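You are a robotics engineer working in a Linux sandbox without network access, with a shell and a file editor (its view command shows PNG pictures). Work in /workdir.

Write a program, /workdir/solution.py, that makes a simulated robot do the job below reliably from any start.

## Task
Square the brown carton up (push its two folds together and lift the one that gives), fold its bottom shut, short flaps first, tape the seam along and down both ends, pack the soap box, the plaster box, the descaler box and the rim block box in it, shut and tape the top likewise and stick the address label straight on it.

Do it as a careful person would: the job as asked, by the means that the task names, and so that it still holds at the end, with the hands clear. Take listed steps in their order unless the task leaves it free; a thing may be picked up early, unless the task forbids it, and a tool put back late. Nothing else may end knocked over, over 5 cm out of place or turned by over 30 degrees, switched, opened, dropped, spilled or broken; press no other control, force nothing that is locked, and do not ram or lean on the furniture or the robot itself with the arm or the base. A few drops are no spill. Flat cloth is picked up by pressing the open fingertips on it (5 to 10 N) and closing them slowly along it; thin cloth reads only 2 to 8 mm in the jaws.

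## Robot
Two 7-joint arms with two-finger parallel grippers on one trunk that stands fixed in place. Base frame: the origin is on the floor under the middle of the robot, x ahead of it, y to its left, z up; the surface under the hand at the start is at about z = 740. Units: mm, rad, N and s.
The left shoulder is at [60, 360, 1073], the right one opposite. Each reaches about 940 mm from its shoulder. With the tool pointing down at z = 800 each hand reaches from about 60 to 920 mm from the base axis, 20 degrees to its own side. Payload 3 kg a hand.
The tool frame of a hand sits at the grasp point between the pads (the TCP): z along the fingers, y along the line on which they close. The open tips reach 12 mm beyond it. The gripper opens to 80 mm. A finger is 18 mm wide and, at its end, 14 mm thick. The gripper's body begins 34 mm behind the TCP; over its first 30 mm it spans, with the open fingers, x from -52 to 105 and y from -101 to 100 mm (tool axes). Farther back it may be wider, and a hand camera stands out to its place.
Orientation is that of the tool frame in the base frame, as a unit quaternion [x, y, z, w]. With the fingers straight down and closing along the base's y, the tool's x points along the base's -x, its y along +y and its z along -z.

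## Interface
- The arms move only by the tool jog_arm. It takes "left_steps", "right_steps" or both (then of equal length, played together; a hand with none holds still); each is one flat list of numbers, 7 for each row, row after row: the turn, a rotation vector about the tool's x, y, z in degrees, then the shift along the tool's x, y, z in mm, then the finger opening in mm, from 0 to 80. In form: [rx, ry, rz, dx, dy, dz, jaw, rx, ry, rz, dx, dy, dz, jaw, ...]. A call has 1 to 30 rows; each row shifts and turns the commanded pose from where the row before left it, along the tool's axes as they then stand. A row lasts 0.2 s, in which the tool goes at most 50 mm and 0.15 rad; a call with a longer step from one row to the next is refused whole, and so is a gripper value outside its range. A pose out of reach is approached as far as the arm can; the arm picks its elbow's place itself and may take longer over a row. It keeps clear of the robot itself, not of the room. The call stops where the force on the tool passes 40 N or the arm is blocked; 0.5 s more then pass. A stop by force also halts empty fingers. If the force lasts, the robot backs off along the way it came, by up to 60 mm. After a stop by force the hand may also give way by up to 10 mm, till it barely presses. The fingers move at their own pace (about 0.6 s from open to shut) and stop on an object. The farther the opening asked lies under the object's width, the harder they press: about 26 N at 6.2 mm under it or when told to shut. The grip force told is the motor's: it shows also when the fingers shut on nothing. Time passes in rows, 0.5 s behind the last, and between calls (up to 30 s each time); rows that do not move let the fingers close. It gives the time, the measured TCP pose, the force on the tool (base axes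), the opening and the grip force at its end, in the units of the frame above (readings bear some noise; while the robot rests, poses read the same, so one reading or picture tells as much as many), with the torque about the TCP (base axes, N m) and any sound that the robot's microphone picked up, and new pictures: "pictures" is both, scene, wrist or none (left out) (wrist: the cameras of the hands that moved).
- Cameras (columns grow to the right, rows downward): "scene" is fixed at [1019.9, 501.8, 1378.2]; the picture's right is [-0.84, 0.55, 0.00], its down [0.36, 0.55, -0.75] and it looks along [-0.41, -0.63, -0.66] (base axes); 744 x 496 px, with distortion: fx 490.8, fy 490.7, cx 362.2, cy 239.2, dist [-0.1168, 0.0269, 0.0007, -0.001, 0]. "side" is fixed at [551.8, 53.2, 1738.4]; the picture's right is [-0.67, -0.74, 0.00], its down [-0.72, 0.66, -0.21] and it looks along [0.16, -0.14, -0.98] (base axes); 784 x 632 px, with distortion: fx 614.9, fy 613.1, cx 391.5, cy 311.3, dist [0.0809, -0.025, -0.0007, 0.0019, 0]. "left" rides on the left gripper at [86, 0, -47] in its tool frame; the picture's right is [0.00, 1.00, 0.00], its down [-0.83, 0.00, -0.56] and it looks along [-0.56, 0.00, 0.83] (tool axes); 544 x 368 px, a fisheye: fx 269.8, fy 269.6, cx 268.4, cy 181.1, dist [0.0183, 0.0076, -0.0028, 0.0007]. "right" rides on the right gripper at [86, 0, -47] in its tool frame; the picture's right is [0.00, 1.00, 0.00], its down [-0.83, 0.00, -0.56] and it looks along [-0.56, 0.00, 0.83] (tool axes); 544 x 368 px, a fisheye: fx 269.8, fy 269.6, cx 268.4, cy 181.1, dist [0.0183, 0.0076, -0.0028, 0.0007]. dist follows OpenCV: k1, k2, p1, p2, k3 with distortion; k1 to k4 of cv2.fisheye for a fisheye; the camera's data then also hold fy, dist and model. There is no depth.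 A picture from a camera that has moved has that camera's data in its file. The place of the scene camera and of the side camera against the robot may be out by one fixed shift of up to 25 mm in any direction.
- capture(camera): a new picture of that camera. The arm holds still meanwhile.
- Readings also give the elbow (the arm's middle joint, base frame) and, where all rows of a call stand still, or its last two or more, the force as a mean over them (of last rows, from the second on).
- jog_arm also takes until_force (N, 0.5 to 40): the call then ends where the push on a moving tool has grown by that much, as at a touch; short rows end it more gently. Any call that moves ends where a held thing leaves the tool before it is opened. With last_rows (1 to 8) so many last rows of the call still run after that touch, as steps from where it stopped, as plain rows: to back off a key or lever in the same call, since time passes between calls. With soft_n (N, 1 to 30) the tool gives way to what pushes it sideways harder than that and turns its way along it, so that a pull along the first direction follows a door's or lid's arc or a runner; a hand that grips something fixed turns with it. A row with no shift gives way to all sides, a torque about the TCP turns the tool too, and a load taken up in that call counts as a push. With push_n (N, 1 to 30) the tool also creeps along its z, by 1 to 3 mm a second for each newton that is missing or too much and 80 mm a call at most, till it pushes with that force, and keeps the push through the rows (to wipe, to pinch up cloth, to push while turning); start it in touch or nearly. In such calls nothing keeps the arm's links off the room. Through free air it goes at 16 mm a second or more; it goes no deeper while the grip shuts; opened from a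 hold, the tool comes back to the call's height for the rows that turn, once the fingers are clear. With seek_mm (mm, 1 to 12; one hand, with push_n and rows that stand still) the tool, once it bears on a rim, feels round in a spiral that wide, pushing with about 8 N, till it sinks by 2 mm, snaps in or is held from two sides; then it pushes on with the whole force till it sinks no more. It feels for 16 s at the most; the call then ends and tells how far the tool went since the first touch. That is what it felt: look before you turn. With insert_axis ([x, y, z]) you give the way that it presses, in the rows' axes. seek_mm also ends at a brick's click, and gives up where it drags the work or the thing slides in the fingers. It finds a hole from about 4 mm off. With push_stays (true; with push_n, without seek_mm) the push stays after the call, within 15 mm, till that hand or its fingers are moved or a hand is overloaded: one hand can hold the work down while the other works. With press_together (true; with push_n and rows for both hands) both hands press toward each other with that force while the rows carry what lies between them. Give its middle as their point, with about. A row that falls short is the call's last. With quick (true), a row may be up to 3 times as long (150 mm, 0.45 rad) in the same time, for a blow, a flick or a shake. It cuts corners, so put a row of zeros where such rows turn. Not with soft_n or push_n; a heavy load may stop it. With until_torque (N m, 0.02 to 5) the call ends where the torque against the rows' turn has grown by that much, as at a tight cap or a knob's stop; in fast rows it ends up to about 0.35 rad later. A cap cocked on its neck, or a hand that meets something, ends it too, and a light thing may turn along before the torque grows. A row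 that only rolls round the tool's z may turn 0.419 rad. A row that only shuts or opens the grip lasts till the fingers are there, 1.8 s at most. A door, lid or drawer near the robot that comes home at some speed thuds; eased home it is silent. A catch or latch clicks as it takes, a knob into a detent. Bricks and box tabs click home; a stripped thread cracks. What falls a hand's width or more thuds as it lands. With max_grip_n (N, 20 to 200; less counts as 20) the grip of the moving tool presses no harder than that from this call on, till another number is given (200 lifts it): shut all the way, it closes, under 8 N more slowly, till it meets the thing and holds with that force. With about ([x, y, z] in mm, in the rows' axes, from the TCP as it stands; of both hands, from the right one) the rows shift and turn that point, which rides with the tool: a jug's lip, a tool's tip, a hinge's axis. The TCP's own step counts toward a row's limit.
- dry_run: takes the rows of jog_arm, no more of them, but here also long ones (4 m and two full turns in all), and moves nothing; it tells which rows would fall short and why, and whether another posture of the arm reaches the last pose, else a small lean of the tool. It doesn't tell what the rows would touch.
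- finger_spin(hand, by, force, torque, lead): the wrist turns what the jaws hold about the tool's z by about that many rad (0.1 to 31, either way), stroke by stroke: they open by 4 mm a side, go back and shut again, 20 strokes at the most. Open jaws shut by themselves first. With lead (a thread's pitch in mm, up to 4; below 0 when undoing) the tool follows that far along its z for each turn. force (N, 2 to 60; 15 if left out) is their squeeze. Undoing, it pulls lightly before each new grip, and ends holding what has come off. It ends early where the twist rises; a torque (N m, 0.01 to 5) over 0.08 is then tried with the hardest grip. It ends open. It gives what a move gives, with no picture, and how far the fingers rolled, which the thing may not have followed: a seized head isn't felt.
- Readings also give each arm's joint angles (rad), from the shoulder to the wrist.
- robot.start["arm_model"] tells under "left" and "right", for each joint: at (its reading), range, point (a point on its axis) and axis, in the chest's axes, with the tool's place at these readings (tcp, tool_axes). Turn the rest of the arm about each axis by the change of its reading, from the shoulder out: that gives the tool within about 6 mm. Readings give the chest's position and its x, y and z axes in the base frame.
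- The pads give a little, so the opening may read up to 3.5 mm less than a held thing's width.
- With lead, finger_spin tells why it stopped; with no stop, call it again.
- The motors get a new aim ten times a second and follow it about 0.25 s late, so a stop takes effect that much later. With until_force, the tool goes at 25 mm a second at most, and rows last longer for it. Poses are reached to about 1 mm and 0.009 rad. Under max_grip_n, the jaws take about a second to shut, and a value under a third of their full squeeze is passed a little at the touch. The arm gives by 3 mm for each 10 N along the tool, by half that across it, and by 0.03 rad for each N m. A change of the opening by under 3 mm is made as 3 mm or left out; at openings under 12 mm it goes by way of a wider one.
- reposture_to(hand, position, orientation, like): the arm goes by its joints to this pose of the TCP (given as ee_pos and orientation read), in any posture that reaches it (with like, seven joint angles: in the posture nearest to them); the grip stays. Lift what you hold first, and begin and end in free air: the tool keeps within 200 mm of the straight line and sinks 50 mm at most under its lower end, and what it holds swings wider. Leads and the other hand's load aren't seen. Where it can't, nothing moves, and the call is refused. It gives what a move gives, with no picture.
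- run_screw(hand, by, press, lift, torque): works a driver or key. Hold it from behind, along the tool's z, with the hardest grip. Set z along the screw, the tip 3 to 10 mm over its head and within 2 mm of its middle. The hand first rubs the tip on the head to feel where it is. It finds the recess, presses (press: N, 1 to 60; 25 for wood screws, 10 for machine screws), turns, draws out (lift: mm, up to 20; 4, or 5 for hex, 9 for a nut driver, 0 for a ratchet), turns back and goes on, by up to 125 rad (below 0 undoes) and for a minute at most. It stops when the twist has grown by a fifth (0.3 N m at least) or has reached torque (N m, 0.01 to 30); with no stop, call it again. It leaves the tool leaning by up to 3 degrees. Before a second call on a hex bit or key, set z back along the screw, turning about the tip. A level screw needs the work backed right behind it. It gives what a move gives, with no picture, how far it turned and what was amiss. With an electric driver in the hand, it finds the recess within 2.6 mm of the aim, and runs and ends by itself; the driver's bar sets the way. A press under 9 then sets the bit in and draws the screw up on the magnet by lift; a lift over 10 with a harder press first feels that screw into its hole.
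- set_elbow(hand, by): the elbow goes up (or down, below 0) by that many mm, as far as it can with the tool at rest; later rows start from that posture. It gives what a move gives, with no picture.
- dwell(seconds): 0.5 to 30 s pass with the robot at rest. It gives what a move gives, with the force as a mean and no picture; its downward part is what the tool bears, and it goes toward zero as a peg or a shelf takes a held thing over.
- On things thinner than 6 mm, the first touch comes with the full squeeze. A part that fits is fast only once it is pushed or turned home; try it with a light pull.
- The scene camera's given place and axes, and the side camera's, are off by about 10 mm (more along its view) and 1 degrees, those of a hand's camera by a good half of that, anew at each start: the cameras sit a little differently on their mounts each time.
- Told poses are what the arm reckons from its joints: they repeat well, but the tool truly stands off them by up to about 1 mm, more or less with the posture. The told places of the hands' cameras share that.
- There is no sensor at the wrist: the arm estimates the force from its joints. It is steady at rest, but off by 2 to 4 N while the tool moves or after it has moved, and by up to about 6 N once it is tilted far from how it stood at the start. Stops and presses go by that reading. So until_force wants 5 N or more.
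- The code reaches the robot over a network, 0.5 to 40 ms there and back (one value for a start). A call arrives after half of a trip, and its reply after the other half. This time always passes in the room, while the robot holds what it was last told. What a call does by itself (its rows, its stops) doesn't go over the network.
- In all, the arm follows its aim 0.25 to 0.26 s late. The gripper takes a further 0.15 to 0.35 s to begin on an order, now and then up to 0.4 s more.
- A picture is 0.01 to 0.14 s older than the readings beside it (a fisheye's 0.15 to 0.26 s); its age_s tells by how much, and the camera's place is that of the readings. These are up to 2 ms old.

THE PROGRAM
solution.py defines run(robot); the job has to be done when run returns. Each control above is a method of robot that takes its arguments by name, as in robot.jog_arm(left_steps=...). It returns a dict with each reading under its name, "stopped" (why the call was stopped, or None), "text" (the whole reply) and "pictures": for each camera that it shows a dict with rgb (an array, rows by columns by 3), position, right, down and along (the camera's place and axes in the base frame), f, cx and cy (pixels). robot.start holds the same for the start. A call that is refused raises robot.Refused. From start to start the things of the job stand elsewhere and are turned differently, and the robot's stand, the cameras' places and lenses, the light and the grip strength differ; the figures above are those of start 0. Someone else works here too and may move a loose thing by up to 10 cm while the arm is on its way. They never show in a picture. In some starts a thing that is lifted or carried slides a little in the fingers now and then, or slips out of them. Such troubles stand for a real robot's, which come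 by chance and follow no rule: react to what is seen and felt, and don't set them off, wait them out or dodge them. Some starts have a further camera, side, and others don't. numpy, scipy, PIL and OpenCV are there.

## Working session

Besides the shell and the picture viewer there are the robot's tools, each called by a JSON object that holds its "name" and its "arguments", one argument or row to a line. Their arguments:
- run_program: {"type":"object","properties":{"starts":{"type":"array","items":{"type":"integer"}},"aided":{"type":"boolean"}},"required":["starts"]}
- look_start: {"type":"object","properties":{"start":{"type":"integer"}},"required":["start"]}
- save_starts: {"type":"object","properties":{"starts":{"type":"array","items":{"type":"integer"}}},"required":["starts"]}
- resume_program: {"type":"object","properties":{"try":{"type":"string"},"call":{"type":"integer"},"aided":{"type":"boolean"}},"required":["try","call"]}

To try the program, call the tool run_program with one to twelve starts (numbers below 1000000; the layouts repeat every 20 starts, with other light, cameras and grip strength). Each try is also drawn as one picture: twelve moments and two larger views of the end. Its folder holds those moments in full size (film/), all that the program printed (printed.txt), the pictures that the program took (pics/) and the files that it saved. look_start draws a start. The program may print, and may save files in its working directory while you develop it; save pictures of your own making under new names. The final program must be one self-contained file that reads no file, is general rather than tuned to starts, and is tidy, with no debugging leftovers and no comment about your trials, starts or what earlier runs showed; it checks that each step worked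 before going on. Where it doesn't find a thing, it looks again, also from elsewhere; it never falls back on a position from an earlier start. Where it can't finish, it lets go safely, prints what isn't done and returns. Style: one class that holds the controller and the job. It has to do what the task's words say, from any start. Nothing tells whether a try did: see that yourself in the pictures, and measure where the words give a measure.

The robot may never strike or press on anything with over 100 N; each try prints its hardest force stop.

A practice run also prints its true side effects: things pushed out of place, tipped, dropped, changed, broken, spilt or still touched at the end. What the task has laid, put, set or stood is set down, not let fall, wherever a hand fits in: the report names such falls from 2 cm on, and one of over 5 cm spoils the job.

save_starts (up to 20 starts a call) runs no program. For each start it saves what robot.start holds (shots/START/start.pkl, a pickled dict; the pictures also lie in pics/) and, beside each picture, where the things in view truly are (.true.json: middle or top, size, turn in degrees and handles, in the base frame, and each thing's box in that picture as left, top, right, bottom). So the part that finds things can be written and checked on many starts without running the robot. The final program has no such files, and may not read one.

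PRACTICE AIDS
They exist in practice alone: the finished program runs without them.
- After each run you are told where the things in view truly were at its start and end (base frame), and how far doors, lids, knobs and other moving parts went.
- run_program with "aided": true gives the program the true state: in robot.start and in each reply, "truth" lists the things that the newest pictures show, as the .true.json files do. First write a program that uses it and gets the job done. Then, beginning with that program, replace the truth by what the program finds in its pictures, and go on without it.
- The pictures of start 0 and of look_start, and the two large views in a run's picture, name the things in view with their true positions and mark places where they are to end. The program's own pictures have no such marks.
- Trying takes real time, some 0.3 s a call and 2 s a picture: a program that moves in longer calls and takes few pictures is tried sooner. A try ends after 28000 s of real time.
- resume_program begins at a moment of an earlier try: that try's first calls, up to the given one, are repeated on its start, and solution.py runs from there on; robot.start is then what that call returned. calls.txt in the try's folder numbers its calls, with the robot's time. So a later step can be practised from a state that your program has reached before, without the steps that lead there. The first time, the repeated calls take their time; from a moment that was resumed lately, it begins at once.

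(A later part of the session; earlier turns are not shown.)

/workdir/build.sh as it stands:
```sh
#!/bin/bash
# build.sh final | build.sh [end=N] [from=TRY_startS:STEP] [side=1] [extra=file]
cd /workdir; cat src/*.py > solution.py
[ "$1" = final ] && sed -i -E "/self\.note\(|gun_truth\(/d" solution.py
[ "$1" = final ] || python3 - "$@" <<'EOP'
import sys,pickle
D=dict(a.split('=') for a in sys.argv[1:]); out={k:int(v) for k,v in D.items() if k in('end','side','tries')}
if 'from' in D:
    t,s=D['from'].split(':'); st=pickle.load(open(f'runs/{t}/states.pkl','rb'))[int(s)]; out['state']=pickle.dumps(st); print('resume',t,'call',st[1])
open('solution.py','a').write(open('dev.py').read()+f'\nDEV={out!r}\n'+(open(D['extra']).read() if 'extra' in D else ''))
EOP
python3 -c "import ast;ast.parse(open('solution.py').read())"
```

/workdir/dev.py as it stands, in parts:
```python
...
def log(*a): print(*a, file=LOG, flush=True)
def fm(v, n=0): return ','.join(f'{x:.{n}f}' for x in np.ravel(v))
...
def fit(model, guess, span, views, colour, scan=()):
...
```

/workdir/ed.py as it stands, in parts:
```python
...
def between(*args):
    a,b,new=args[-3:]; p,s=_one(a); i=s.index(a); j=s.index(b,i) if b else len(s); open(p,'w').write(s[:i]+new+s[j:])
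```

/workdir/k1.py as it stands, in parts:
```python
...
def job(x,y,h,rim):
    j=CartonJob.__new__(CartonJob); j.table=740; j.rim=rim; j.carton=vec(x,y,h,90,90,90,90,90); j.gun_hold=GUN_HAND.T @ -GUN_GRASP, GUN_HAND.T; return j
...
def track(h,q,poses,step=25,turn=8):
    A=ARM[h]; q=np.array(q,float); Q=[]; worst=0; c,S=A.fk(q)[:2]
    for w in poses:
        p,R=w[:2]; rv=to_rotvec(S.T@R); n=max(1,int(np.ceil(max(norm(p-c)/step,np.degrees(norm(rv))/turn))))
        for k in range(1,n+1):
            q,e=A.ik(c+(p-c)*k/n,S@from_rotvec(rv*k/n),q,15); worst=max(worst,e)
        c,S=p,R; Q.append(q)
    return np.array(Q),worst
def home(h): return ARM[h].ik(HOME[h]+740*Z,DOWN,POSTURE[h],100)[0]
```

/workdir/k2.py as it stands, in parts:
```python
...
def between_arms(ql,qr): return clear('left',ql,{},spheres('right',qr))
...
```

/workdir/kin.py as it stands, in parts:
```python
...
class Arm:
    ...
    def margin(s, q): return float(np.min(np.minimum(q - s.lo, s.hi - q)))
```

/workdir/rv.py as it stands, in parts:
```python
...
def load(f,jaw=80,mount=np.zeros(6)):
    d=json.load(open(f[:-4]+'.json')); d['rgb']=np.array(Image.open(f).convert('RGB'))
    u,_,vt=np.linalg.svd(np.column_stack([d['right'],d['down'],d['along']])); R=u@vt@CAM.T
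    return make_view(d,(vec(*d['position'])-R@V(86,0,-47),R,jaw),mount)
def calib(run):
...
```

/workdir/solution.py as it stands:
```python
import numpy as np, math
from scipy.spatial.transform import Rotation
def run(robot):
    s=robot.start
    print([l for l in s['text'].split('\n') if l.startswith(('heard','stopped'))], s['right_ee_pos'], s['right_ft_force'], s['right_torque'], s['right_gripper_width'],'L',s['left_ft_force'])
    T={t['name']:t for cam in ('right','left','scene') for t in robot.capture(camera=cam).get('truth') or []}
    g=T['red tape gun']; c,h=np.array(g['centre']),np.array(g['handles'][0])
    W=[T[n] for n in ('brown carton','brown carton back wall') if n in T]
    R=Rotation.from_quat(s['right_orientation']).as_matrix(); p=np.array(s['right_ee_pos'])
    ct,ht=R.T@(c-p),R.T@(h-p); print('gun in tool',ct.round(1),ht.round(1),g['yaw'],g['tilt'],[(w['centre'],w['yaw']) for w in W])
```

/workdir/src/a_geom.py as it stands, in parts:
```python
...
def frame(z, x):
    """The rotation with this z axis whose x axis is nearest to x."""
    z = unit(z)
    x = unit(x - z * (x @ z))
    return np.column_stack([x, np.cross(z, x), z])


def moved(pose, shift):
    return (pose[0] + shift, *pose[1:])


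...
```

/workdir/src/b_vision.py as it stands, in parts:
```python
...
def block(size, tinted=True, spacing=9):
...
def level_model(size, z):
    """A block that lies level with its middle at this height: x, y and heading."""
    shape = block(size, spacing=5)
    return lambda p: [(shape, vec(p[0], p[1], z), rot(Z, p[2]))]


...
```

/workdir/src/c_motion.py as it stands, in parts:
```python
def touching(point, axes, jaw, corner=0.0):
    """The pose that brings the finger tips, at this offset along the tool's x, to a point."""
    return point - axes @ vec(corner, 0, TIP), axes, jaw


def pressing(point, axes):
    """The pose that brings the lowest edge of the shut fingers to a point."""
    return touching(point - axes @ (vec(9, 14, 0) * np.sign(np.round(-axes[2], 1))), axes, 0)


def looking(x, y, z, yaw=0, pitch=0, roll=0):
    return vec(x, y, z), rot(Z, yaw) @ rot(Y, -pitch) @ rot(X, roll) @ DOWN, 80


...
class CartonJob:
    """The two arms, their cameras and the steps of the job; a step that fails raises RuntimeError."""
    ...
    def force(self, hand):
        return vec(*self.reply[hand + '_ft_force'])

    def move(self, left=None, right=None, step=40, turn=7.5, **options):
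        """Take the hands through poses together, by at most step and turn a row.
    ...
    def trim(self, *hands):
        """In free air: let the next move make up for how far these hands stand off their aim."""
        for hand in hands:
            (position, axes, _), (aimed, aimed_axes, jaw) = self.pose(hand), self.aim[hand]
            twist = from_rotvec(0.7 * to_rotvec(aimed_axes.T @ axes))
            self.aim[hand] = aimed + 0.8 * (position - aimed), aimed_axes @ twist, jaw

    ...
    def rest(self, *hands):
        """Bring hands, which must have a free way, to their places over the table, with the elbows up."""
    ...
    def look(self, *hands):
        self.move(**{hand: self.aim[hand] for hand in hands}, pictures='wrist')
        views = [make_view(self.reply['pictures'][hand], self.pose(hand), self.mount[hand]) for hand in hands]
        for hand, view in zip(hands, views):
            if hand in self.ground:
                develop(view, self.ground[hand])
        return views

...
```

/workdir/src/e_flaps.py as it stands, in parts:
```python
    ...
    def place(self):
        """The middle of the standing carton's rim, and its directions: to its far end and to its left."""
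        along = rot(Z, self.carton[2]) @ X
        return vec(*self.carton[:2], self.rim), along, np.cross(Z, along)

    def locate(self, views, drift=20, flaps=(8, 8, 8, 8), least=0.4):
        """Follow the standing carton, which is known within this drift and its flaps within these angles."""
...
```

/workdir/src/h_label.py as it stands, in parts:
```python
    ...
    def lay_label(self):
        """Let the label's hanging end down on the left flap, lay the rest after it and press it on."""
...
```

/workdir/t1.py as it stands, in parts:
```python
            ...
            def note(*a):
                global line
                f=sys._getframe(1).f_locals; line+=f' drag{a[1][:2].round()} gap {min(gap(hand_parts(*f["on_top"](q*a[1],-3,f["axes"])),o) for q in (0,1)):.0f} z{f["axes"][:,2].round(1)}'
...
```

```bash
cd /workdir; cat src/g_pack.py; cat dev.py; cat k2.py; cat x2.py
```

```text
    # ------------------------------------------------------------ packing

    def find_level(self, views, colour, stances):
        """A thing that lies level in one of these ways (size, top): its x, y, heading and size, or None."""
        best, least = None, 0.45
        for size, top in stances:
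            guess = spot(views, colour, size[:2], top, (520, 1030, -160, 460)) if least < 0.75 else None
            if guess is not None:
                found, share = fit(level_model(size, top - size[2] / 2), guess, (14, 14, 10), views, colour)
                if share > least:
                    best, least = np.r_[found, size], share + 0.05
        return best

    def look_round(self, name):
        """Find the label and the boxes that are not packed, looking further while the one named is missing."""
        things = {key: (colour, [(size, self.table + size[2]) for size in ((a, b, c), (a, c, b), (b, c, a))])
                  for key, (colour, (a, b, c)) in BOXES.items() if key not in self.packed}
        things['label'] = 'white', [(LABEL, self.table + FEEDER_HEIGHT)]
        for places in (((700, 110, 0, -6), (690, 210, -35, -6)), ((600, 100, 0, -25), (740, 20, 30, -10)),
                       ((620, 300, 0, -20), (760, 240, -20, 0))):
            views = []
            for x, y, yaw, pitch in places:
                self.move(looking(x, y, self.table + 260, yaw, pitch))
                views += self.look('left')
            found = {key: self.find_level(views, *thing) for key, thing in things.items()}
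            if found['label'] is not None and abs(wrap(found['label'][2], 180)) < 60:
                self.label = np.r_[found['label'][:2], wrap(found['label'][2], 180)]
            if found[name] is not None and self.label is not None:
                return {key: box for key, box in found.items() if key in BOXES and box is not None}
        raise RuntimeError('the %s is not to be seen' % name)

    def box_parts(self, box):
        return level_model(box[3:], self.table + box[5] / 2)(box)

    def obstacles(self, boxes):
        axes = rot(Z, self.label[2])
        parts = [(FEEDER, vec(*self.label[:2], self.table + FEEDER_HEIGHT / 2) + 14 * axes[:, 0], axes)]
        parts += standing_model(self.rim, self.lower_flaps)(self.carton)
        return parts + [part for box in boxes for part in self.box_parts(box)]

    def over_box(self, box, up, jaw=None):
        """The left hand's pose for taking a box by its long sides, the camera to the left."""
        left = rot(Z, 90 + wrap(box[2] - 90, 180)) @ X
        axes = rot(np.cross(left, Z), -4) @ frame(-Z, left)
        return vec(*box[:2], self.table + box[5] - 5 + up), axes, box[4] + 20 if jaw is None else jaw

    def stroke_box(self, point, shifts, others):
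        """Take a point of a box's top through these shifts, leaning so as to keep clear of the other things."""
        def room(pose):
            return min(20, *(left_arm_room(moved(pose, shift), others) for shift in [0, *shifts]))

        self.note('leaning', max(room(pressing(point, axes)) for axes in LEANING))
        self.stroke('left', max((pressing(point, axes) for axes in LEANING), key=room), shifts)

    def drag_box(self, box, others):
        """Press the shut fingers on a box and slide it to the nearest spot where it can be taken."""
        def free(shift, spare):
            places = [box + part * np.r_[shift, 0, 0, 0] for part in np.linspace(0, 1, 6)]
            if places[-1][0] < 630 or left_arm_room(self.over_box(places[-1], 0), others) < spare:
                return False
            gaps = [gap(self.box_parts(place), others) for place in places]
            return min(gaps) >= min(8, gaps[0])

        shifts = [reach * rot(Z, turn) @ X for reach in range(20, 200, 15) for turn in range(0, 360, 20)]
        shift = next((shift for spare in (14, 5) for shift in shifts if free(shift, spare)), None)
        if shift is None:
            raise RuntimeError('there is no room to take a box')
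        self.stroke_box(vec(*box[:2], self.table + box[5]), [shift], others)

    def topple_box(self, box, others):
        """Tip a box that has fallen on a side or an end flat again, to where it has more room."""
        def room(way):
            fallen = np.r_[box[:2] + way[:2] * (box[4] + box[5] + 20) / 2, box[2:4], box[5] + 20, box[4]]
            return min(15, fallen[0] - 600, gap(self.box_parts(fallen), others))

        way = max((rot(Z, 180 + wrap(box[2] + 90, 180) + turn) @ X for turn in (0, 180)), key=room)
        self.stroke_box(vec(*box[:2], self.table + box[5]) + (box[4] / 2 - 7) * way, tipping(way, box[5]), others)

    def take_box(self, name):
        colour, size = BOXES[name]
        for _ in range(5):
            boxes = self.look_round(name)
            self.move((None, rot(Z, -45) @ DOWN))
            box = boxes.pop(name)
            others = self.obstacles(boxes.values())
            self.note('room', name, left_arm_room(self.over_box(box, 0), others))
            if box[5] > size[2]:
                self.topple_box(box, others)
            elif left_arm_room(self.over_box(box, 0), others) < 2:
                self.drag_box(box, others)
            else:
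                break
        else:
            raise RuntimeError('the %s does not come to lie clear' % name)
        self.move(self.over_box(box, 220))
        self.let_down('left', self.over_box(box, 65))
        self.trim('left')
        close, share = fit(level_model(size, self.table + size[2] / 2), box[:3], (8, 8, 5), self.look('left'), colour)
        if share < 0.45 or norm(close - box[:3]) > 8:
            raise RuntimeError('the %s is no longer there' % name)
        box[:3] = close
        self.let_down('left', self.over_box(box, 0))
        self.taken_from = self.over_box(box, 0)
        if not self.shut('left', size[1], 20):
            raise RuntimeError('the %s is not between the fingers' % name)
        self.move([self.over_box(box, 20, 0), self.over_box(box, 215, 0)], step=25)

    def inside(self, x, z, jaw, tilt=0, lean=4):
        """The left hand's pose in the open carton, with its body and its camera clear of the walls."""
        centre, along, left = self.place()
        return (vec(*centre[:2], self.table + z) + x * along - 27 * left,
                rot(left, tilt) @ rot(along, -lean) @ frame(-Z, left), jaw)

    def see_inside(self, name, floor, xs):
        """How far along the carton a box lies on a floor of this height, near one of these places; else None."""
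        colour, size = BOXES[name]
        self.move(self.inside(0, 235, 80), self.watching(), step=30)
        views = self.look(*HANDS)
        self.locate(views, 15)
        centre, along, left = self.place()
        model = level_model(size, self.table + floor + size[2] / 2)
        guesses = [(*(centre + x * along - 27 * left)[:2], self.carton[2] + 90) for x in xs]
        fits = [fit(model, guess, (12, 12, 10), views[:1], colour) for guess in guesses]
        found, share = max(fits, key=lambda entry: entry[1])
        self.note('packed', name, (vec(*found[:2], 0) - centre) @ np.column_stack([along, left]), share)
        return (vec(*found[:2], 0) - centre) @ along if share > 0.35 else None

    def watching(self):
        return looking(560, -400, self.table + 300, 45)

    def put_in(self, name, x, floor):
        """Set a box down in the carton, this far along it; one that has slipped in there is taken up again."""
        def lower(along, jaw):
            self.let_down('left', [self.inside(0, 150, jaw), self.inside(along, z + 22, jaw, tilt)])
            self.move(self.inside(along, z, jaw, tilt), step=3, until_force=10)
            if self.pose('left')[0][2] > self.table + z + 9:
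                raise RuntimeError('the hand does not go down to the place of the %s' % name)

        _, width, height = BOXES[name][1]
        tilt = 4 if x == 0 and floor + height < 47 else 0
        z = max(floor + height - 5, 42 - 130 * sin(tilt))
        fallen = self.see_inside(name, floor, (x - 20, x, x + 20)) if self.carried == name else None
        if fallen is None:
            self.move(right=self.watching())
            self.take_box(name)
            self.carried = name
        else:
            lower(np.clip(fallen, -18, 18), 76)
            if not self.shut('left', width, 20):
                raise RuntimeError('the %s is not between the fingers' % name)
            self.move([moved(self.aim['left'], 22 * Z), self.inside(0, 150, 0)], step=15)
        self.move(self.inside(0, 245, 0), step=25)
        self.locate(self.look('right'), 15)
        self.move(self.inside(0, 245, 0), step=15)
        lower(x, 0)
        self.wait('left', 4, width + 14)
        self.packed[name] = floor
        self.move([moved(self.aim['left'], 22 * Z), self.inside(0, 150, None), self.inside(0, 235, None)], step=20)

    def pack_at_end(self, name):
        """Put a box in, then reach down behind it and spread the fingers, which slides it to the far end."""
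        if name not in self.packed:
            self.put_in(name, 18, 2 * BOARD)
        for _ in range(3):
            x = self.see_inside(name, 2 * BOARD, (15, 40, 65, 90))
            if x is None:
                break
            if x > 72:
                return
            self.move([self.inside(0, 150, 0), self.inside(-23, 64, 0, 10, 6)], step=15, max_grip_n=200)
            if self.move(self.inside(-23, 43, 0, 10, 6), step=4, until_force=8):
                self.move([self.inside(-20, 43, 40, 10, 6), self.inside(-12, 45, 80, 5)]
                          + [self.inside(10, 45, 80)] * 2 + [self.inside(0, 50, 50)], step=4)
            self.move([self.inside(0, 150, None), self.inside(0, 235, None)], step=20)
        raise RuntimeError('the %s does not lie at the end of the carton' % name)

    def pack_on_pile(self, name):
        """Put a box on the pile in the middle, where the short flaps pass on both sides of it."""
        if name not in self.packed:
            self.put_in(name, 0, BOARD + sum(BOXES[below][1][2] for below in list(self.packed)[1:]))
        if self.see_inside(name, self.packed[name], (0,)) is None:
            raise RuntimeError('the %s does not lie on the pile' % name)

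    def slide_out(self):
        """Push the packed carton out by its near end, being too heavy to be slid that way by its sides."""
        def pushing(x, z):
            return touching(vec(*centre[:2], self.table + z) + (x - LENGTH / 2 - BOARD) * along - 10 * left,
                            frame(along - 0.6 * Z, -Z), 80, -9)

        centre, along, left = self.place()
        way = self.misplacement()[0]
        self.rest('right')
        if way > 8:
            self.move([self.inside(0, 270, 80), (vec(470, 60, self.table + 270), DOWN), pushing(-60, 200),
                       pushing(-25, 50)])
            self.move(pushing(way, 50), step=5)
            self.move([pushing(way - 30, 50), pushing(way - 70, 230)], step=20)
            self.carton[:2] += way * along[:2]
        self.rest('left')
        self.review()
        self.straighten()


# ======================= development harness (not part of the final file)
import sys, pickle, traceback
from PIL import Image, ImageDraw
LOG = open('log.txt', 'w'); TRUTH = {}; NOW = {'n': 0, 'k': 0}
def log(*a): print(*a, file=LOG, flush=True)
def fm(v, n=0): return ','.join(f'{x:.{n}f}' for x in np.ravel(v))
def caller():
    f = sys._getframe(2)
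    while f.f_code.co_name in ('play', 'move', 'move_both', '<genexpr>', '<listcomp>', 'wait', 'look', 'call', 'fit'): f = f.f_back
    return f'{f.f_code.co_name}:{f.f_lineno}'
def truth_line():
    T = {n: t for n, (t, k) in TRUTH.items() if k >= NOW['n'] - 1}
    k = lambda n: n[0].replace('b', 'k') + {'wall': 'W', 'bottom': 'B', 'top': 'T'}[n.split()[1]]
    s = ' '.join(sorted((f"{k(n)}{a['now']:.0f}" for n, a in T.items() if 'now' in a), key=lambda x: x[1] + x[0]))
    if 'carton' in T:
        c = T['carton']; s += f" fw={fm(c['centre'])}/{c['yaw']:.0f}/{c['tilt']}"
        if 'back wall' in T: s += ' c=' + fm((vec(*c['centre']) + T['back wall']['centre'])[:2] / 2, 1)
    return s
class Proxy:
    def __init__(s, robot): s.r = robot; s.start = robot.start; s.Refused = robot.Refused; s.job = None
    def __getattr__(s, name):
        def call(**k):
            r = getattr(s.r, name)(**k); NOW['n'] += 1
            if k.get('pictures') and DEV.get('side') and s.start.get('truth') is not None:
                r['truth'] = (r.get('truth') or []) + (s.r.capture(camera='side' if 'side' in s.start['pictures'] else 'scene').get('truth') or []); NOW['n'] += 1
            for t in r.get('truth') or []: TRUTH[t['name'].replace('brown carton ', '').replace('brown ', '')] = (t, NOW['n'])
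            if 'clock' not in r or 'left_ee_pos' not in r: return r
            t = f"[{NOW['n']}] {r['clock']:.0f}s {caller()}" + (' STOP:' + r['stopped'][:110] if r['stopped'] else '')
            for h in HANDS:
                if h + '_steps' in k or k.get('hand') == h:
                    t += f" |{h[0]} {fm(r[h + '_ee_pos'])} F{fm(r[h + '_ft_force'])} w{r[h + '_gripper_width']:.0f} q{fm(r[h + '_joint angles'], 1)}"
            extra = [l for l in r['text'].split('\n') if l and not l.startswith(('clock', 'left_', 'right_', 'left joints', 'right joints', 'chest', 'truth', 'stops so far', 'stopped'))]
            log(t + (' ! ' + ' | '.join(extra)[:200] if extra else '') + ' TR ' + truth_line())
            return r
        return call
real_fit = fit
def fit(model, guess, span, views, colour, scan=()):
    p, q = real_fit(model, guess, span, views, colour, scan); NOW['k'] += 1
    if not caller().startswith(('review', 'find_gun')): log(f"  FIT{NOW['k']} {caller()} {colour} {fm(p, 1)} q{q:.2f} from {fm(guess)}", *[f"{n}={fm(t['centre'])}/{t['yaw']}" for n, (t, k) in TRUTH.items() if k >= NOW['n'] - 1 and n in {'blue': ['descaler box'], 'green': ['plaster box'], 'yellow': ['rim block box'], 'purple': ['soap box'], 'red or orange': ['red tape gun'], 'white': ['address label']}.get(colour, [])], 'TR ' + truth_line() if colour == 'brown' else '')
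    for i, v in enumerate(views[-3:] if sys._getframe(1).f_code.co_name not in ('review', '<listcomp>', 'find_gun') else []):
        im = Image.fromarray(v.rgb); d = ImageDraw.Draw(im); _, px, n, sd = visible_edges(model(p), v)
        for a, s in zip(px, sd): d.point(tuple(a + .5), fill=(255, 0, 0) if s else (0, 255, 255))
        im.save(f"fit{NOW['k']:03d}_{i}.png")
    pickle.dump((guess, span, colour, [{k: x for k, x in vars(v).items() if k not in ('colours', 'edges', 'tints')} | {'ground': (log_colours(v) - v.colours)[0, 0]} for v in views]), open(f"fit{NOW['k']:03d}.pkl", 'wb'))
    return p, q
CartonJob.note = lambda s, *a: log('  NOTE', *[x if isinstance(x, str) else fm(x, 1) for x in a])
def gun_truth(job):
    if not DEV.get("side"): return
    for t in job.robot.r.capture(camera='scene').get('truth') or []:
        if t['name'] == 'red tape gun':
            p, R, _ = job.pose('right'); c, h = R.T @ (vec(*t['centre']) - p), R.T @ (vec(*t['handles'][0]) - p)
            log('  NOTE gun in tool: centre', fm(c, 1), 'handle', fm(h, 1), 'pitch', fm(math.degrees(math.atan2(c[2] - h[2], h[0] - c[0])), 1), 'yaw', t['yaw'], 'tilt', t['tilt'])
    NOW['n'] += 1
def run(robot):
    job = CartonJob(Proxy(robot)); states = {}; first = 0
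    if 'state' in DEV:
        first, NOW['n'], state = pickle.loads(DEV['state']); vars(job).update(state); job.reply = robot.start
    for i, (name, step, tries) in list(enumerate(job.steps()))[first:DEV.get('end', 99)]:
        log('==', i, name)
        try:
            if not job.attempt(step, min(tries, DEV.get('tries', 9))): raise RuntimeError('gave up')
        except Exception as e:
            log('FAILED', traceback.format_exc()[-700:] if not isinstance(e, RuntimeError) else e)
            break
        states[i + 1] = (i + 1, NOW['n'], pickle.loads(pickle.dumps({k: v for k, v in vars(job).items() if k not in ('robot', 'reply')})))
        pickle.dump(states, open('states.pkl', 'wb')); log('== done; resume step', i + 1, 'at call', NOW['n'])
    if 'after' in globals(): after(job)
    job.robot.capture(camera='scene')
from k1 import *
exec(open('/workdir/plan.py').read().split('def sols')[0].split('\n',2)[2])
def between_arms(ql,qr): return clear('left',ql,{},spheres('right',qr))
if __name__=='__main__':
    L,R_=ARM['left'],ARM['right']
    ql=V(0.7,0.641,0.161,1.728,-0.346,0.611,-0.803); qr=V(0.197,0.78,0.04,1.428,-0.195,0.761,-0.894)
    print(between_arms(ql,qr), L.fk(ql)[0], L.fk(ql)[2][3:], R_.fk(qr)[2][3:])
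    def pose(j,end, inward, up, side=0):
        centre, along, left = j.place()
        lean, jaw = rot(left, -12), 80 if end < 0 else 66
        point = centre + end * (LENGTH / 2 - inward) * along + (up - 4) * Z + end * (jaw / 2 + 14) * lean @ along
        return touching(point, rot(along,-side)@lean @ frame(-Z, -end * left), jaw, 26)
    for rim,c in ((842,(675,-180,-18)),(926,(691,-177,-20))):
        j=job(*c,rim)
        for inward,up in ((38,27.5),(46,3.5),(39,-26)):
          for side in (0,):
            ML=manifold(L,*pose(j,-1,inward,up,side)[:2],ql,14); MR=manifold(R_,*pose(j,1,inward,up)[:2],qr,14)
            print(rim,inward,up,side)
            for a in ML[2::4]:
                print('  L q1 %.2f q3 %.2f:'%(a[0],a[2]),' '.join('%.1f/%.1f:%d%s'%(b[0],b[2],*(lambda r:(r[0],r[1][:2]+r[1].split('-')[1][1:3]))(between_arms(a,b))) for b in MR[2::4]))
_run=run
def after(job): pass
def run(robot):
    first,n,state=pickle.loads(DEV['state'])
    state['aim']={h:(vec(*robot.start[h+'_ee_pos']),Rotation.from_quat(robot.start[h+'_orientation']).as_matrix(),j) for h,j in zip(HANDS,(0,80))}
    DEV['state']=pickle.dumps((16,n,state))
    play=CartonJob.play
    lay=CartonJob.lay_label
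    def lay2(s):
        s.move(right=looking(660,-330,905,75,45)); lay(s)
    CartonJob.lay_label=lay2
    def slow(s,paths,options):
        ok=play(s,paths,options)
        T={t['name']:t for t in robot.capture(camera='right')['truth']+robot.capture(camera='left')['truth']}
        t=T.get('address label')
        if t:
            centre,along,left=s.place(); p,R,w=s.pose('left'); tip=p+12*R[:,2]
            log('   LABEL',fm((vec(*t['centre'])-centre)@np.c_[along,left,Z]),'yaw',round(t['yaw']+90-s.carton[2],1),'tilt',t['tilt'],'tip',fm((tip-centre)@np.c_[along,left,Z]),'w',round(w),'F',fm(s.force('left')))
        return ok
    CartonJob.play=slow
    _run(robot)
```

```bash
cd /workdir; cat rv.py; cat k1.py; sed -n 1,40p plan.py; cat ed.py; cat sm.sh st.sh
```

```text
# views from the saved pictures of a run
from k1 import *
import json,glob,os
from PIL import Image
CAM=np.column_stack([(0,1,0),unit(V(-0.83,0,-0.56)),unit(V(-0.56,0,0.83))])
def load(f,jaw=80,mount=np.zeros(6)):
    d=json.load(open(f[:-4]+'.json')); d['rgb']=np.array(Image.open(f).convert('RGB'))
    u,_,vt=np.linalg.svd(np.column_stack([d['right'],d['down'],d['along']])); R=u@vt@CAM.T
    return make_view(d,(vec(*d['position'])-R@V(86,0,-47),R,jaw),mount)
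def calib(run):
    p=f'/workdir/runs/{run}/calib.pkl'
    if not os.path.exists(p):
        M,G={},{}
        for h in HANDS:
            fs=[f for f in sorted(glob.glob(f'/workdir/runs/{run}/pics/*_{h}.png')) if not os.path.basename(f).startswith('000')][:6]
            vs=[load(f) for f in fs]; M[h],n=find_mount(vs); G[h]=table_colour(vs,740)
        pickle.dump((M,G),open(p,'wb'))
    return pickle.load(open(p,'rb'))
def view(run,name,jaw=80):
    M,G=calib(run); h=name.split('_')[1]; v=load(f'/workdir/runs/{run}/pics/{name}.png',jaw,M[h]); develop(v,G[h]); return v
def draw(v,parts,out=None):
    im=v.rgb.copy(); _,px,n,sd=visible_edges(parts,v)
    for a,s in zip(px,sd): im[int(a[1]+.5),int(a[0]+.5)]=(255,0,0) if s else (0,255,255)
    if out: Image.fromarray(im).save(out)
    return im
import pickle, numpy as np, cv2, math
src=''.join(open(f'/workdir/src/{f}.py').read() for f in ('a_geom','b_vision','c_motion','d_square','e_flaps','f_tape','g_pack','h_label','z_run'))
exec(src); V=vec; exec(open('/workdir/kin.py').read())
np.set_printoptions(precision=2, suppress=True, linewidth=160)
S8=pickle.load(open('/workdir/shots/8/start.pkl','rb')); ARM={h:Arm(S8['arm_model'][h]) for h in HANDS}
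def job(x,y,h,rim):
    j=CartonJob.__new__(CartonJob); j.table=740; j.rim=rim; j.carton=vec(x,y,h,90,90,90,90,90); j.gun_hold=GUN_HAND.T @ -GUN_GRASP, GUN_HAND.T; return j
def manifold(A,p,R,q0,n=60,step=0.08):
    q,e=A.ik(p,R,q0,100,margin=-0.6); out=[q]
    for sgn in (1,-1):
        q=out[0] if sgn==1 else first; first=q.copy(); last=None
        for k in range(n):
            c,S,P,Ax=A.fk(q); J=np.vstack([np.cross(Ax,c-P).T/300,Ax.T]); nv=np.linalg.svd(J)[2][-1]
            if last is None: nv*=sgn*np.sign(nv[0])
            elif nv@last<0: nv=-nv
            last=nv; q,e=A.ik(p,R,q+step*nv,10,margin=-0.6)
            if e>1: break
            out.append(q) if sgn==1 else out.insert(0,q)
    return np.array(out)
def track(h,q,poses,step=25,turn=8):
    A=ARM[h]; q=np.array(q,float); Q=[]; worst=0; c,S=A.fk(q)[:2]
    for w in poses:
        p,R=w[:2]; rv=to_rotvec(S.T@R); n=max(1,int(np.ceil(max(norm(p-c)/step,np.degrees(norm(rv))/turn))))
        for k in range(1,n+1):
            q,e=A.ik(c+(p-c)*k/n,S@from_rotvec(rv*k/n),q,15); worst=max(worst,e)
        c,S=p,R; Q.append(q)
    return np.array(Q),worst
def home(h): return ARM[h].ik(HOME[h]+740*Z,DOWN,POSTURE[h],100)[0]
from off import *
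exec(open('/workdir/gunlib.py').read())
def spheres(h,q,jaw=40):
    p,R,P,A=ARM[h].fk(q); side=A[5]*(1 if h=='right' else -1); W=P[4]
    f=A[4]*np.sign(A[4]@(P[3]-W)); S=[]
    for t in (0,.33,.66): S.append((P[1]+t*(P[2]-P[1]),62,'upper'))
    for k in (-35,35): S.append((P[3]+k*A[3],60,'elbow'))
    for d in (384,320,250): S.append((W+f*d,58,'fore'))
    for d,o,r in ((190,45,40),(140,75,32),(90,85,32),(45,80,40),(0,65,52)): S.append((W+f*d+side*o,r,'strip'))
    S.append((W,55,'wrist'))
    for z in (-245,-205,-165,-135): S.append((p+R@V(0,0,z),48,'l7'))
    S.append((p+R@V(42,0,-200)*0+(W+P[6]-R[:,2]*107)/2,50,'l6'))
    for y in (-75,-38,0,38,75):
        S.append((p+R@V(0,y,-58),24,'hand')); S.append((p+R@V(0,y,-78),28,'hand'))
    S.append((p+R@V(86,0,-50),19,'cam')); S.append((p+R@V(55,0,-85),12,'cam')); S.append((p+R@V(-38,0,-60),18,'box'))
    return S
def box(c,size,yaw=0): return (np.array(c,float),rot(Z,yaw),np.array(size)/2)
ROOM={'table':box((930,-200,720),(746,1400,40)),'boxes':box((710,110,757),(240,280,34)),'feeder':box((910,90,777),(200,200,76)),'card':box((1130,-250,900),(230,420,320))}
def clear(h,q,room=None,other=None):
    S=spheres(h,q); best=(999,'')
    for n,(c,R,hs) in (ROOM if room is None else room).items():
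        for p,r,nm in S:
            d=np.abs(R.T@(p-c))-hs; d=np.linalg.norm(np.maximum(d,0))+min(d.max(),0)-r
            if d<best[0]: best=(round(float(d)),nm+'-'+n)
    if other is not None:
        for p2,r2,n2 in other:
            for p,r,nm in S:
                d=np.linalg.norm(p-p2)-r-r2
                if d<best[0]: best=(round(float(d)),nm+'-o'+n2)
    return best
def sols(h,p,R,n=40,seed=0):
    A=ARM[h]; rng=np.random.default_rng(seed); out=[]
    for i in range(n):
        q0=A.at if i==0 else np.clip(A.at+rng.normal(0,1,7)*V(.6,.5,.7,.4,1.3,.6,1.5),A.lo+.1,A.hi-.1)
        q,e=A.ik(p,R,q0,50)
        if e<1 and q[3]>0.5 and all(np.abs(q-o).max()>0.3 for o in out): out.append(q)
    return sorted(out,key=lambda q:-A.margin(q))
def track(h,q,poses,step=25,turn=8):
    A=ARM[h]; Q=[]; worst=0; c,S=A.fk(q)[:2]
    for w in poses:
import glob
def _one(a):
    hits=[(p,s) for p in sorted(glob.glob('/workdir/src/*.py')) for s in [open(p).read()] for _ in range(s.count(a))]
    assert len(hits)==1,(len(hits),a); return hits[0]
def sub(*args):
    a,b=args[-2:]; p,s=_one(a); open(p,'w').write(s.replace(a,b))
def between(*args):
    a,b,new=args[-3:]; p,s=_one(a); i=s.index(a); j=s.index(b,i) if b else len(s); open(p,'w').write(s[:i]+new+s[j:])
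#!/bin/bash
# sm.sh TRY : one-screen summary (troubles, stops, last step)
for d in /workdir/runs/$1*; do echo "## $(basename $d): $(grep -E '^== [0-9]' $d/log.txt | tail -1) $(grep -c '^FAILED' $d/log.txt | sed 's/^0$/OK/;s/^1$/FAILED/')"; awk '/^== [0-9]/{s=$2} /TROUBLE|Error|STOP:|out of reach|thud|crack/{ if ($0 !~ /feel_top.*changed by as much/) print "  s" s, $0}' $d/log.txt | sed -E 's/ q-?[0-9.]+,[-0-9.,]+//g; s/ TR .*//; s/\(the readings are from after.*\|([lr] )/|\1/; s/stopped in //; s/the force on the tool //; s/ +NOTE//' | cut -c1-${W:-170} | head -${N:-8}; done
#!/bin/bash
# st.sh TRY_startS FROMSTEP TOSTEP [regex]: compact log of steps
awk "/^== $2 /{p=1} /^== $(($3+1)) /{p=0} p" /workdir/runs/$1/log.txt | grep -E "${4:-.}" | grep -vE "${X:-zzzz}" | sed -E 's/ q-?[0-9.]+,[-0-9.,]+//g; s/ [fklr]W(8[789]|9[0123])\b//g; s/ [fklr]T-?[0-3]\b//g; s/\.0\b//g; s/ fw=[-0-9,]+\/([-0-9]+)\/(8[89]|9[012])\b/ h\1/; s/ from [-0-9,]+//; s/ brown//; s/stopped in //; s/the force on the tool //; s/; the commanded pose[^|]*//; s/ TR\b//; s/^\[([0-9]+)\] [0-9]+s/\1/; s/:[0-9]{3,4} / /' | cut -c1-${W:-170}
```

```bash
cd /workdir; cat kin.py | head -50; cat > k3.py <<'EOF'
from k2 import *
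def handparts(pose):
    position, axes, jaw = pose
    places = ((PALM, (0, 0, -69)), (CAMERA, (28, 0, -74)), (WRIST, (0, 0, -170)),
              (FINGER, (0, jaw / 2 + 8, -11)), (FINGER, (0, -jaw / 2 - 8, -11)))
    return [(shape, position + axes @ offset, axes) for shape, offset in places]
j=job(680,-183,-19,842); centre,along,left=j.place()
def pose(x, z, tilt, jaw=0):
    point = centre + x * along + 44 * left + (3 + z) * Z + min(jaw, 4) * (sin(tilt) * along + cos(tilt) * Z)
    return touching(point, frame(cos(tilt) * along - sin(tilt) * Z, left), jaw)
LP=[pose(-10,150,45),pose(-18,55,48),pose(-32,24,60),pose(-32,24,60,14),pose(-90,50,60,14)]
QL,e=track('left',home('left'),LP); print(e,QL)
cart=[(block((247,177,104)),centre-49*Z,rot(Z,-19))]
res=[]
for lean in (0,15,30,45,60):
  for pitch in (-15,0,15,30):
    for spin in range(-180,180,30):
        axes=rot(along,lean)@rot(left,pitch)@frame(-Z,rot(Z,spin)@-along)
        P=pressing(centre+42*along+34*left+3*Z,axes)
        g=gap(handparts(P),handparts(LP[3])); gc=gap(handparts(P)[:3],cart)
        if g<15 or gc<8: continue
        Q,e=track('right',home('right'),[moved(P,80*Z-80*left),P])
        if e>1: continue
        c=between_arms(QL[3],Q[-1])
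        res.append((min(g,c[0]),lean,pitch,spin,round(g),round(gc),c,round(ARM['right'].margin(Q[-1]),2),np.round(Q[-1],1)))
for r in sorted(res,key=lambda r:-r[0])[:25]: print(*r[1:])
EOF
python3 k3.py
```

```text
SHOULDER = {'left': V(60, 360, 1073), 'right': V(60, -360, 1073)}
class Arm:
    def __init__(s, m, chest=V(0, 0, 1073)):
        s.at = np.array(m['at']); s.lo, s.hi = np.array(m['range']).T
        s.pt = np.array(m['point']) + chest; s.ax = np.array([unit(a) for a in m['axis']])
        s.tcp = np.array(m['tcp']) + chest
        u, _, vt = np.linalg.svd(np.array(m['tool_axes']).T); s.R0 = u @ vt
        s.K = np.array([np.cross(np.eye(3), a) for a in s.ax]); s.K2 = s.K @ s.K
    def fk(s, q):
        d = np.asarray(q) - s.at
        Rs = np.eye(3) + np.sin(d)[:, None, None] * s.K + (1 - np.cos(d))[:, None, None] * s.K2
        R = np.eye(3); t = np.zeros(3); P = np.empty((7, 3)); A = np.empty((7, 3))
        for i in range(7):
            P[i] = R @ s.pt[i] + t; A[i] = R @ s.ax[i]
            R = R @ Rs[i]; t = P[i] - R @ s.pt[i]
        return R @ s.tcp + t, R @ s.R0, P, A
    def ik(s, p, R, q, it=60, rest=None, gain=0.1, margin=0.03):
        q = np.array(q, float)
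        for k in range(it):
            c, S, P, A = s.fk(q)
            e = np.r_[(p - c) / 300, cv2.Rodrigues(R @ S.T)[0].ravel()]
            J = np.vstack([np.cross(A, c - P).T / 300, A.T])
            n = np.linalg.norm(e)
            if n < 1e-4 and (rest is None or k > 25): break
            if n > 0.3: e *= 0.3 / n
            Ji = J.T @ np.linalg.inv(J @ J.T + 1e-3 * np.eye(6))
            dq = Ji @ e
            if rest is not None and k <= 20:
                nv = np.linalg.svd(J)[2][-1]; dq += nv * (nv @ (gain * rest(q)))
            q = np.clip(q + dq, s.lo + margin, s.hi - margin)
        c, S, P, A = s.fk(q)
        return q, np.linalg.norm(p - c) + 300 * np.linalg.norm(cv2.Rodrigues(R @ S.T)[0])
    def margin(s, q): return float(np.min(np.minimum(q - s.lo, s.hi - q)))
0.014086006314483753 [[ 0.53  0.6   0.15  1.6  -1.06  0.33 -0.37]
 [ 0.58  0.74  0.07  1.58 -1.16  0.26 -0.23]
 [ 0.44  0.79  0.28  1.57 -0.89  0.42 -0.56]
 [ 0.44  0.79  0.28  1.56 -0.88  0.43 -0.57]
 [ 0.45  0.6   0.27  1.81 -0.92  0.38 -0.46]]
```

```bash
cd /workdir; sed -i 's/if g<15 or gc<8: continue/if g<0 or gc<3: continue/; s/if e>1: continue/if e>1: print("unreach",lean,pitch,spin,round(g),round(gc),round(e)); continue/' k3.py; python3 k3.py | tail -50
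```

```text
0.014086006314483753 [[ 0.53  0.6   0.15  1.6  -1.06  0.33 -0.37]
 [ 0.58  0.74  0.07  1.58 -1.16  0.26 -0.23]
 [ 0.44  0.79  0.28  1.57 -0.89  0.42 -0.56]
 [ 0.44  0.79  0.28  1.56 -0.88  0.43 -0.57]
 [ 0.45  0.6   0.27  1.81 -0.92  0.38 -0.46]]
0 30 -180 2 5 (11, 'hand-obox') 0.62 [ 0.1  1.1  0.3  0.9  0.   1.6 -2.6]
```

```bash
cd /workdir; python3 - <<'EOF'
s=open('k3.py').read()
i=s.index('res=[]')
s=s[:i]+'''res=[]
for lean in (30,40,50,60):
  for pitch in (0,-8,-16):
    for spin in (-30,-15,0,15,30):
      for jaw in (50,80):
        axes=rot(left,pitch)@rot(Z,spin)@rot(along,lean)@frame(-Z,left)
        yv=axes[:,1]*np.sign(axes[:,1]@along)
        P=touching(centre+40*along+38*left+3*Z+(jaw/2+7)*yv,axes,jaw,-9)
        g=gap(handparts(P),handparts(LP[3])); gc=gap(handparts(P)[:3],cart)
        if g<0 or gc<3: continue
        Q,e=track('right',home('right'),[moved(P,80*Z-80*left),P])
        if e>1: continue
        c=between_arms(QL[3],Q[-1])
        res.append((min(g,c[0]),lean,pitch,spin,jaw,round(g),round(gc),c,round(ARM['right'].margin(Q[-1]),2),np.round(Q[-1],1)))
for r in sorted(res,key=lambda r:-r[0])[:25]: print(*r[1:])
'''
open('k3.py','w').write(s)
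EOF
python3 k3.py | tail -25
```

```text
0.014086006314483753 [[ 0.53  0.6   0.15  1.6  -1.06  0.33 -0.37]
 [ 0.58  0.74  0.07  1.58 -1.16  0.26 -0.23]
 [ 0.44  0.79  0.28  1.57 -0.89  0.42 -0.56]
 [ 0.44  0.79  0.28  1.56 -0.88  0.43 -0.57]
 [ 0.45  0.6   0.27  1.81 -0.92  0.38 -0.46]]
40 0 30 80 9 5 (36, 'hand-ocam') 0.8 [0.1 0.9 0.1 1.3 0.7 1.1 1.1]
40 0 15 80 7 6 (31, 'hand-ohand') 0.86 [0.1 0.8 0.1 1.5 0.9 0.9 1.2]
40 0 15 50 2 8 (29, 'hand-ocam') 0.89 [0.1 0.8 0.1 1.5 0.9 0.9 1.2]
40 -8 15 80 2 13 (29, 'hand-ocam') 0.96 [0.1 0.8 0.1 1.6 0.9 0.7 1.1]
30 0 30 80 2 14 (22, 'hand-ohand') 0.83 [0.1 0.9 0.  1.3 0.6 1.  1.2]
```

```bash
cd /workdir; grep -h "LABEL" runs/10[5-7]*/log.txt | cut -c1-120 | head -40; ls runs/108_start301/ ; sed -n '436,452p' runs/108_start301/calls.txt | cut -c1-200
```

```text
   LABEL 47,285,106 yaw 20.0 tilt 55 tip 22,278,143 w 0 F -3,1,1
   LABEL 26,43,76 yaw 1.0 tilt 55 tip 1,44,113 w 0 F -1,1,2
   LABEL 9,43,21 yaw 1.0 tilt 2 tip -32,45,29 w 0 F 1,-0,-2
   LABEL 8,43,20 yaw 1.0 tilt 3 tip -29,44,31 w 14 F -1,2,0
   LABEL -1,44,3 yaw 1.0 tilt 0 tip -87,45,55 w 14 F -2,-2,0
   LABEL -1,44,3 yaw 1.0 tilt 0 tip -28,45,99 w 0 F -1,-1,1
   LABEL -1,44,3 yaw 1.0 tilt 0 tip -28,45,99 w 0 F -1,-1,1
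   LABEL -1,44,3 yaw 1.0 tilt 0 tip 49,44,24 w 0 F -1,-0,0
   LABEL -1,44,3 yaw 1.0 tilt 0 tip 49,44,9 w 0 F -3,1,5
   LABEL -1,44,3 yaw 1.0 tilt 0 tip 50,44,34 w 0 F -0,1,1
   LABEL -1,44,3 yaw 1.0 tilt 0 tip 11,44,24 w 0 F -2,1,1
   LABEL -1,44,3 yaw 1.0 tilt 0 tip 12,45,9 w 0 F -2,2,4
   LABEL -1,44,3 yaw 1.0 tilt 0 tip 11,44,34 w 0 F -1,0,-1
   LABEL -1,44,3 yaw 1.0 tilt 0 tip -27,44,25 w 0 F -0,-1,1
   LABEL -1,44,3 yaw 1.0 tilt 0 tip -26,45,9 w 0 F -1,1,6
   LABEL -1,44,3 yaw 1.0 tilt 0 tip -27,45,35 w 0 F -2,-1,2
   LABEL -1,44,3 yaw 1.0 tilt 0 tip 12,45,100 w 0 F -1,0,-1
   LABEL -1,44,3 yaw 1.0 tilt 0 tip 12,45,100 w 80 F -0,1,-1
   LABEL -1,44,3 yaw 1.0 tilt 0 tip 12,45,100 w 80 F -0,1,-1
   LABEL -1,44,3 yaw 1.0 tilt 0 tip -166,229,207 w 80 F 1,0,-0
calls.txt
film
film.png
pics
printed.txt
solution.py
436 973.0 s jog_arm
437 978.5 s jog_arm
438 980.5 s jog_arm
439 981.2 s jog_arm
440 986.3 s jog_arm
441 991.7 s jog_arm
442 993.0 s jog_arm
443 997.7 s jog_arm
444 999.1 s jog_arm
445 999.9 s jog_arm
446 1001.8 s jog_arm
447 1003.0 s jog_arm
448 1003.7 s jog_arm
449 1007.5 s jog_arm
```

```bash
cd /workdir; cp -r src src.108; cat > mkstate.py <<'EOF'
# mkstate.py RUN step call x y heading rim lower : fake a dev state for a final run
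from rv import *
import sys
run=sys.argv[1]; step,call=map(int,sys.argv[2:4]); x,y,h,rim,lower=map(float,sys.argv[4:9]); flaps=[float(v) for v in sys.argv[9:13]] or [90]*4
M,G=calib(run); p=f'runs/{run}/states.pkl'; S=pickle.load(open(p,'rb')) if os.path.exists(p) else {}
S[step]=(step,call,dict(mount=M,ground=G,rim=rim,lower_flaps=lower,carton=vec(x,y,h,90,*flaps)))
pickle.dump(S,open(p,'wb'))
EOF
python3 mkstate.py 108_start301 16 439 680 -183 -19 842 90; python3 mkstate.py 108_start300 16 590 680 -183 -19 842 90; python3 mkstate.py 095_start209 16 415 680 -183 -19 842 90
cat > x2.py <<'EOF'
_run=run
def after(job): pass
def run(robot):
    first,n,state=pickle.loads(DEV['state'])
    state['aim']={h:(vec(*robot.start[h+'_ee_pos']),Rotation.from_quat(robot.start[h+'_orientation']).as_matrix(),j) for h,j in zip(HANDS,(0,80))}
    DEV['state']=pickle.dumps((16,n,state))
    play=CartonJob.play
    lay=CartonJob.lay_label
    def slow(s,paths,options):
        ok=play(s,paths,options)
        T={t['name']:t for c in ('right','left','scene') for t in robot.capture(camera=c)['truth']}
        t=T.get('address label')
        if t:
            centre,along,left=s.place(); p,R,w=s.pose('left'); tip=p+12*R[:,2]
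            log('   LABEL',fm((vec(*t['centre'])-centre)@np.c_[along,left,Z]),'yaw',round(t['yaw']+90-s.carton[2],1),'tilt',t['tilt'],'tip',fm((tip-centre)@np.c_[along,left,Z]),'w',round(w),'F',fm(s.force('left')),'Fr',fm(s.force('right')))
        return ok
    def lay2(s):
        s.move(right=looking(560,-330,s.rim+200,45)); s.locate(s.look('right'),30,(0,0,0,0),0.2); s.rest('right')
        CartonJob.play=slow; lay(s)
    CartonJob.lay_label=lay2
    _run(robot)
EOF
python3 - <<'EOF'
from ed import *
between('    def lay_label(self):', None, '''    def lay_label(self):
        """Let the label's hanging end down on the left flap, hold it there, lay the rest and press it on."""
        def pose(x, z, tilt, jaw=0):
            point = centre + x * along + 44 * left + (3 + z) * Z + min(jaw, 4) * (sin(tilt) * along + cos(tilt) * Z)
            return touching(point, frame(cos(tilt) * along - sin(tilt) * Z, left), jaw)

        def finger(x, up, side=38):
            axes = rot(left, -4) @ rot(Z, 20) @ rot(along, 38) @ frame(-Z, left)
            return touching(centre + x * along + side * left + (3 + up) * Z + 47 * axes[:, 1], axes, 80, -9)

        centre, along, left = self.place()
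        self.move([pose(-10, 150, 45), pose(0, 110, 45)], [finger(60, 150, -150), finger(60, 50, -70)], step=15)
        self.trim(*HANDS)
        self.move([pose(*point) for point in ((0, 95, 45), (-2, 80, 45), (-8, 70, 45), (-18, 55, 48), (-27, 38, 52))],
                  step=4)
        self.move(right=[finger(50, 20, -20), finger(44, 12)], step=10)
        self.move(right=[finger(44, -4)] * 4, step=4)
        self.move(pose(-32, 24, 60), step=4)
        self.move([pose(-32, 24, 60, 14)] * 4)
        self.move([pose(x, z, 60, 14) for x, z in ((-38, 20), (-50, 20), (-70, 22), (-90, 50))], step=4)
        self.move([pose(-110, 130, 60, 14)])
        self.rest('left')
        for x in (0, -38):
            self.move(right=[moved(self.aim['right'], 20 * Z), finger(x, 15)], step=10)
            self.move(right=[finger(x, -4)] * 4, step=4)
            self.note('dab', self.force('right'))
        self.move(right=[finger(-38, 25), finger(0, 120, -100)], step=15)
        self.rest('right')
        self.move((centre - 40 * along + 44 * left + 110 * Z, rot(left, -25) @ frame(-Z, left), 80))
        found, share = fit(level_model(LABEL, self.rim + 3), (*(centre + 44 * left)[:2], self.carton[2]),
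                           (20, 20, 8), self.look('left'), 'white')
        self.rest('left')
        if share < 0.7 or abs(found[2] - self.carton[2]) > 5:
            raise RuntimeError('the label is not flat and straight')
''')
EOF
python3 -c "
exec(open('k1.py').read())
j=job(680,-183,-19,842); centre,along,left=j.place(); print(frame(-Z,left)[:,1]@along)"
./build.sh from=108_start301:16 extra=x2.py
```

```text
1.0
resume 108_start301 call 439
```

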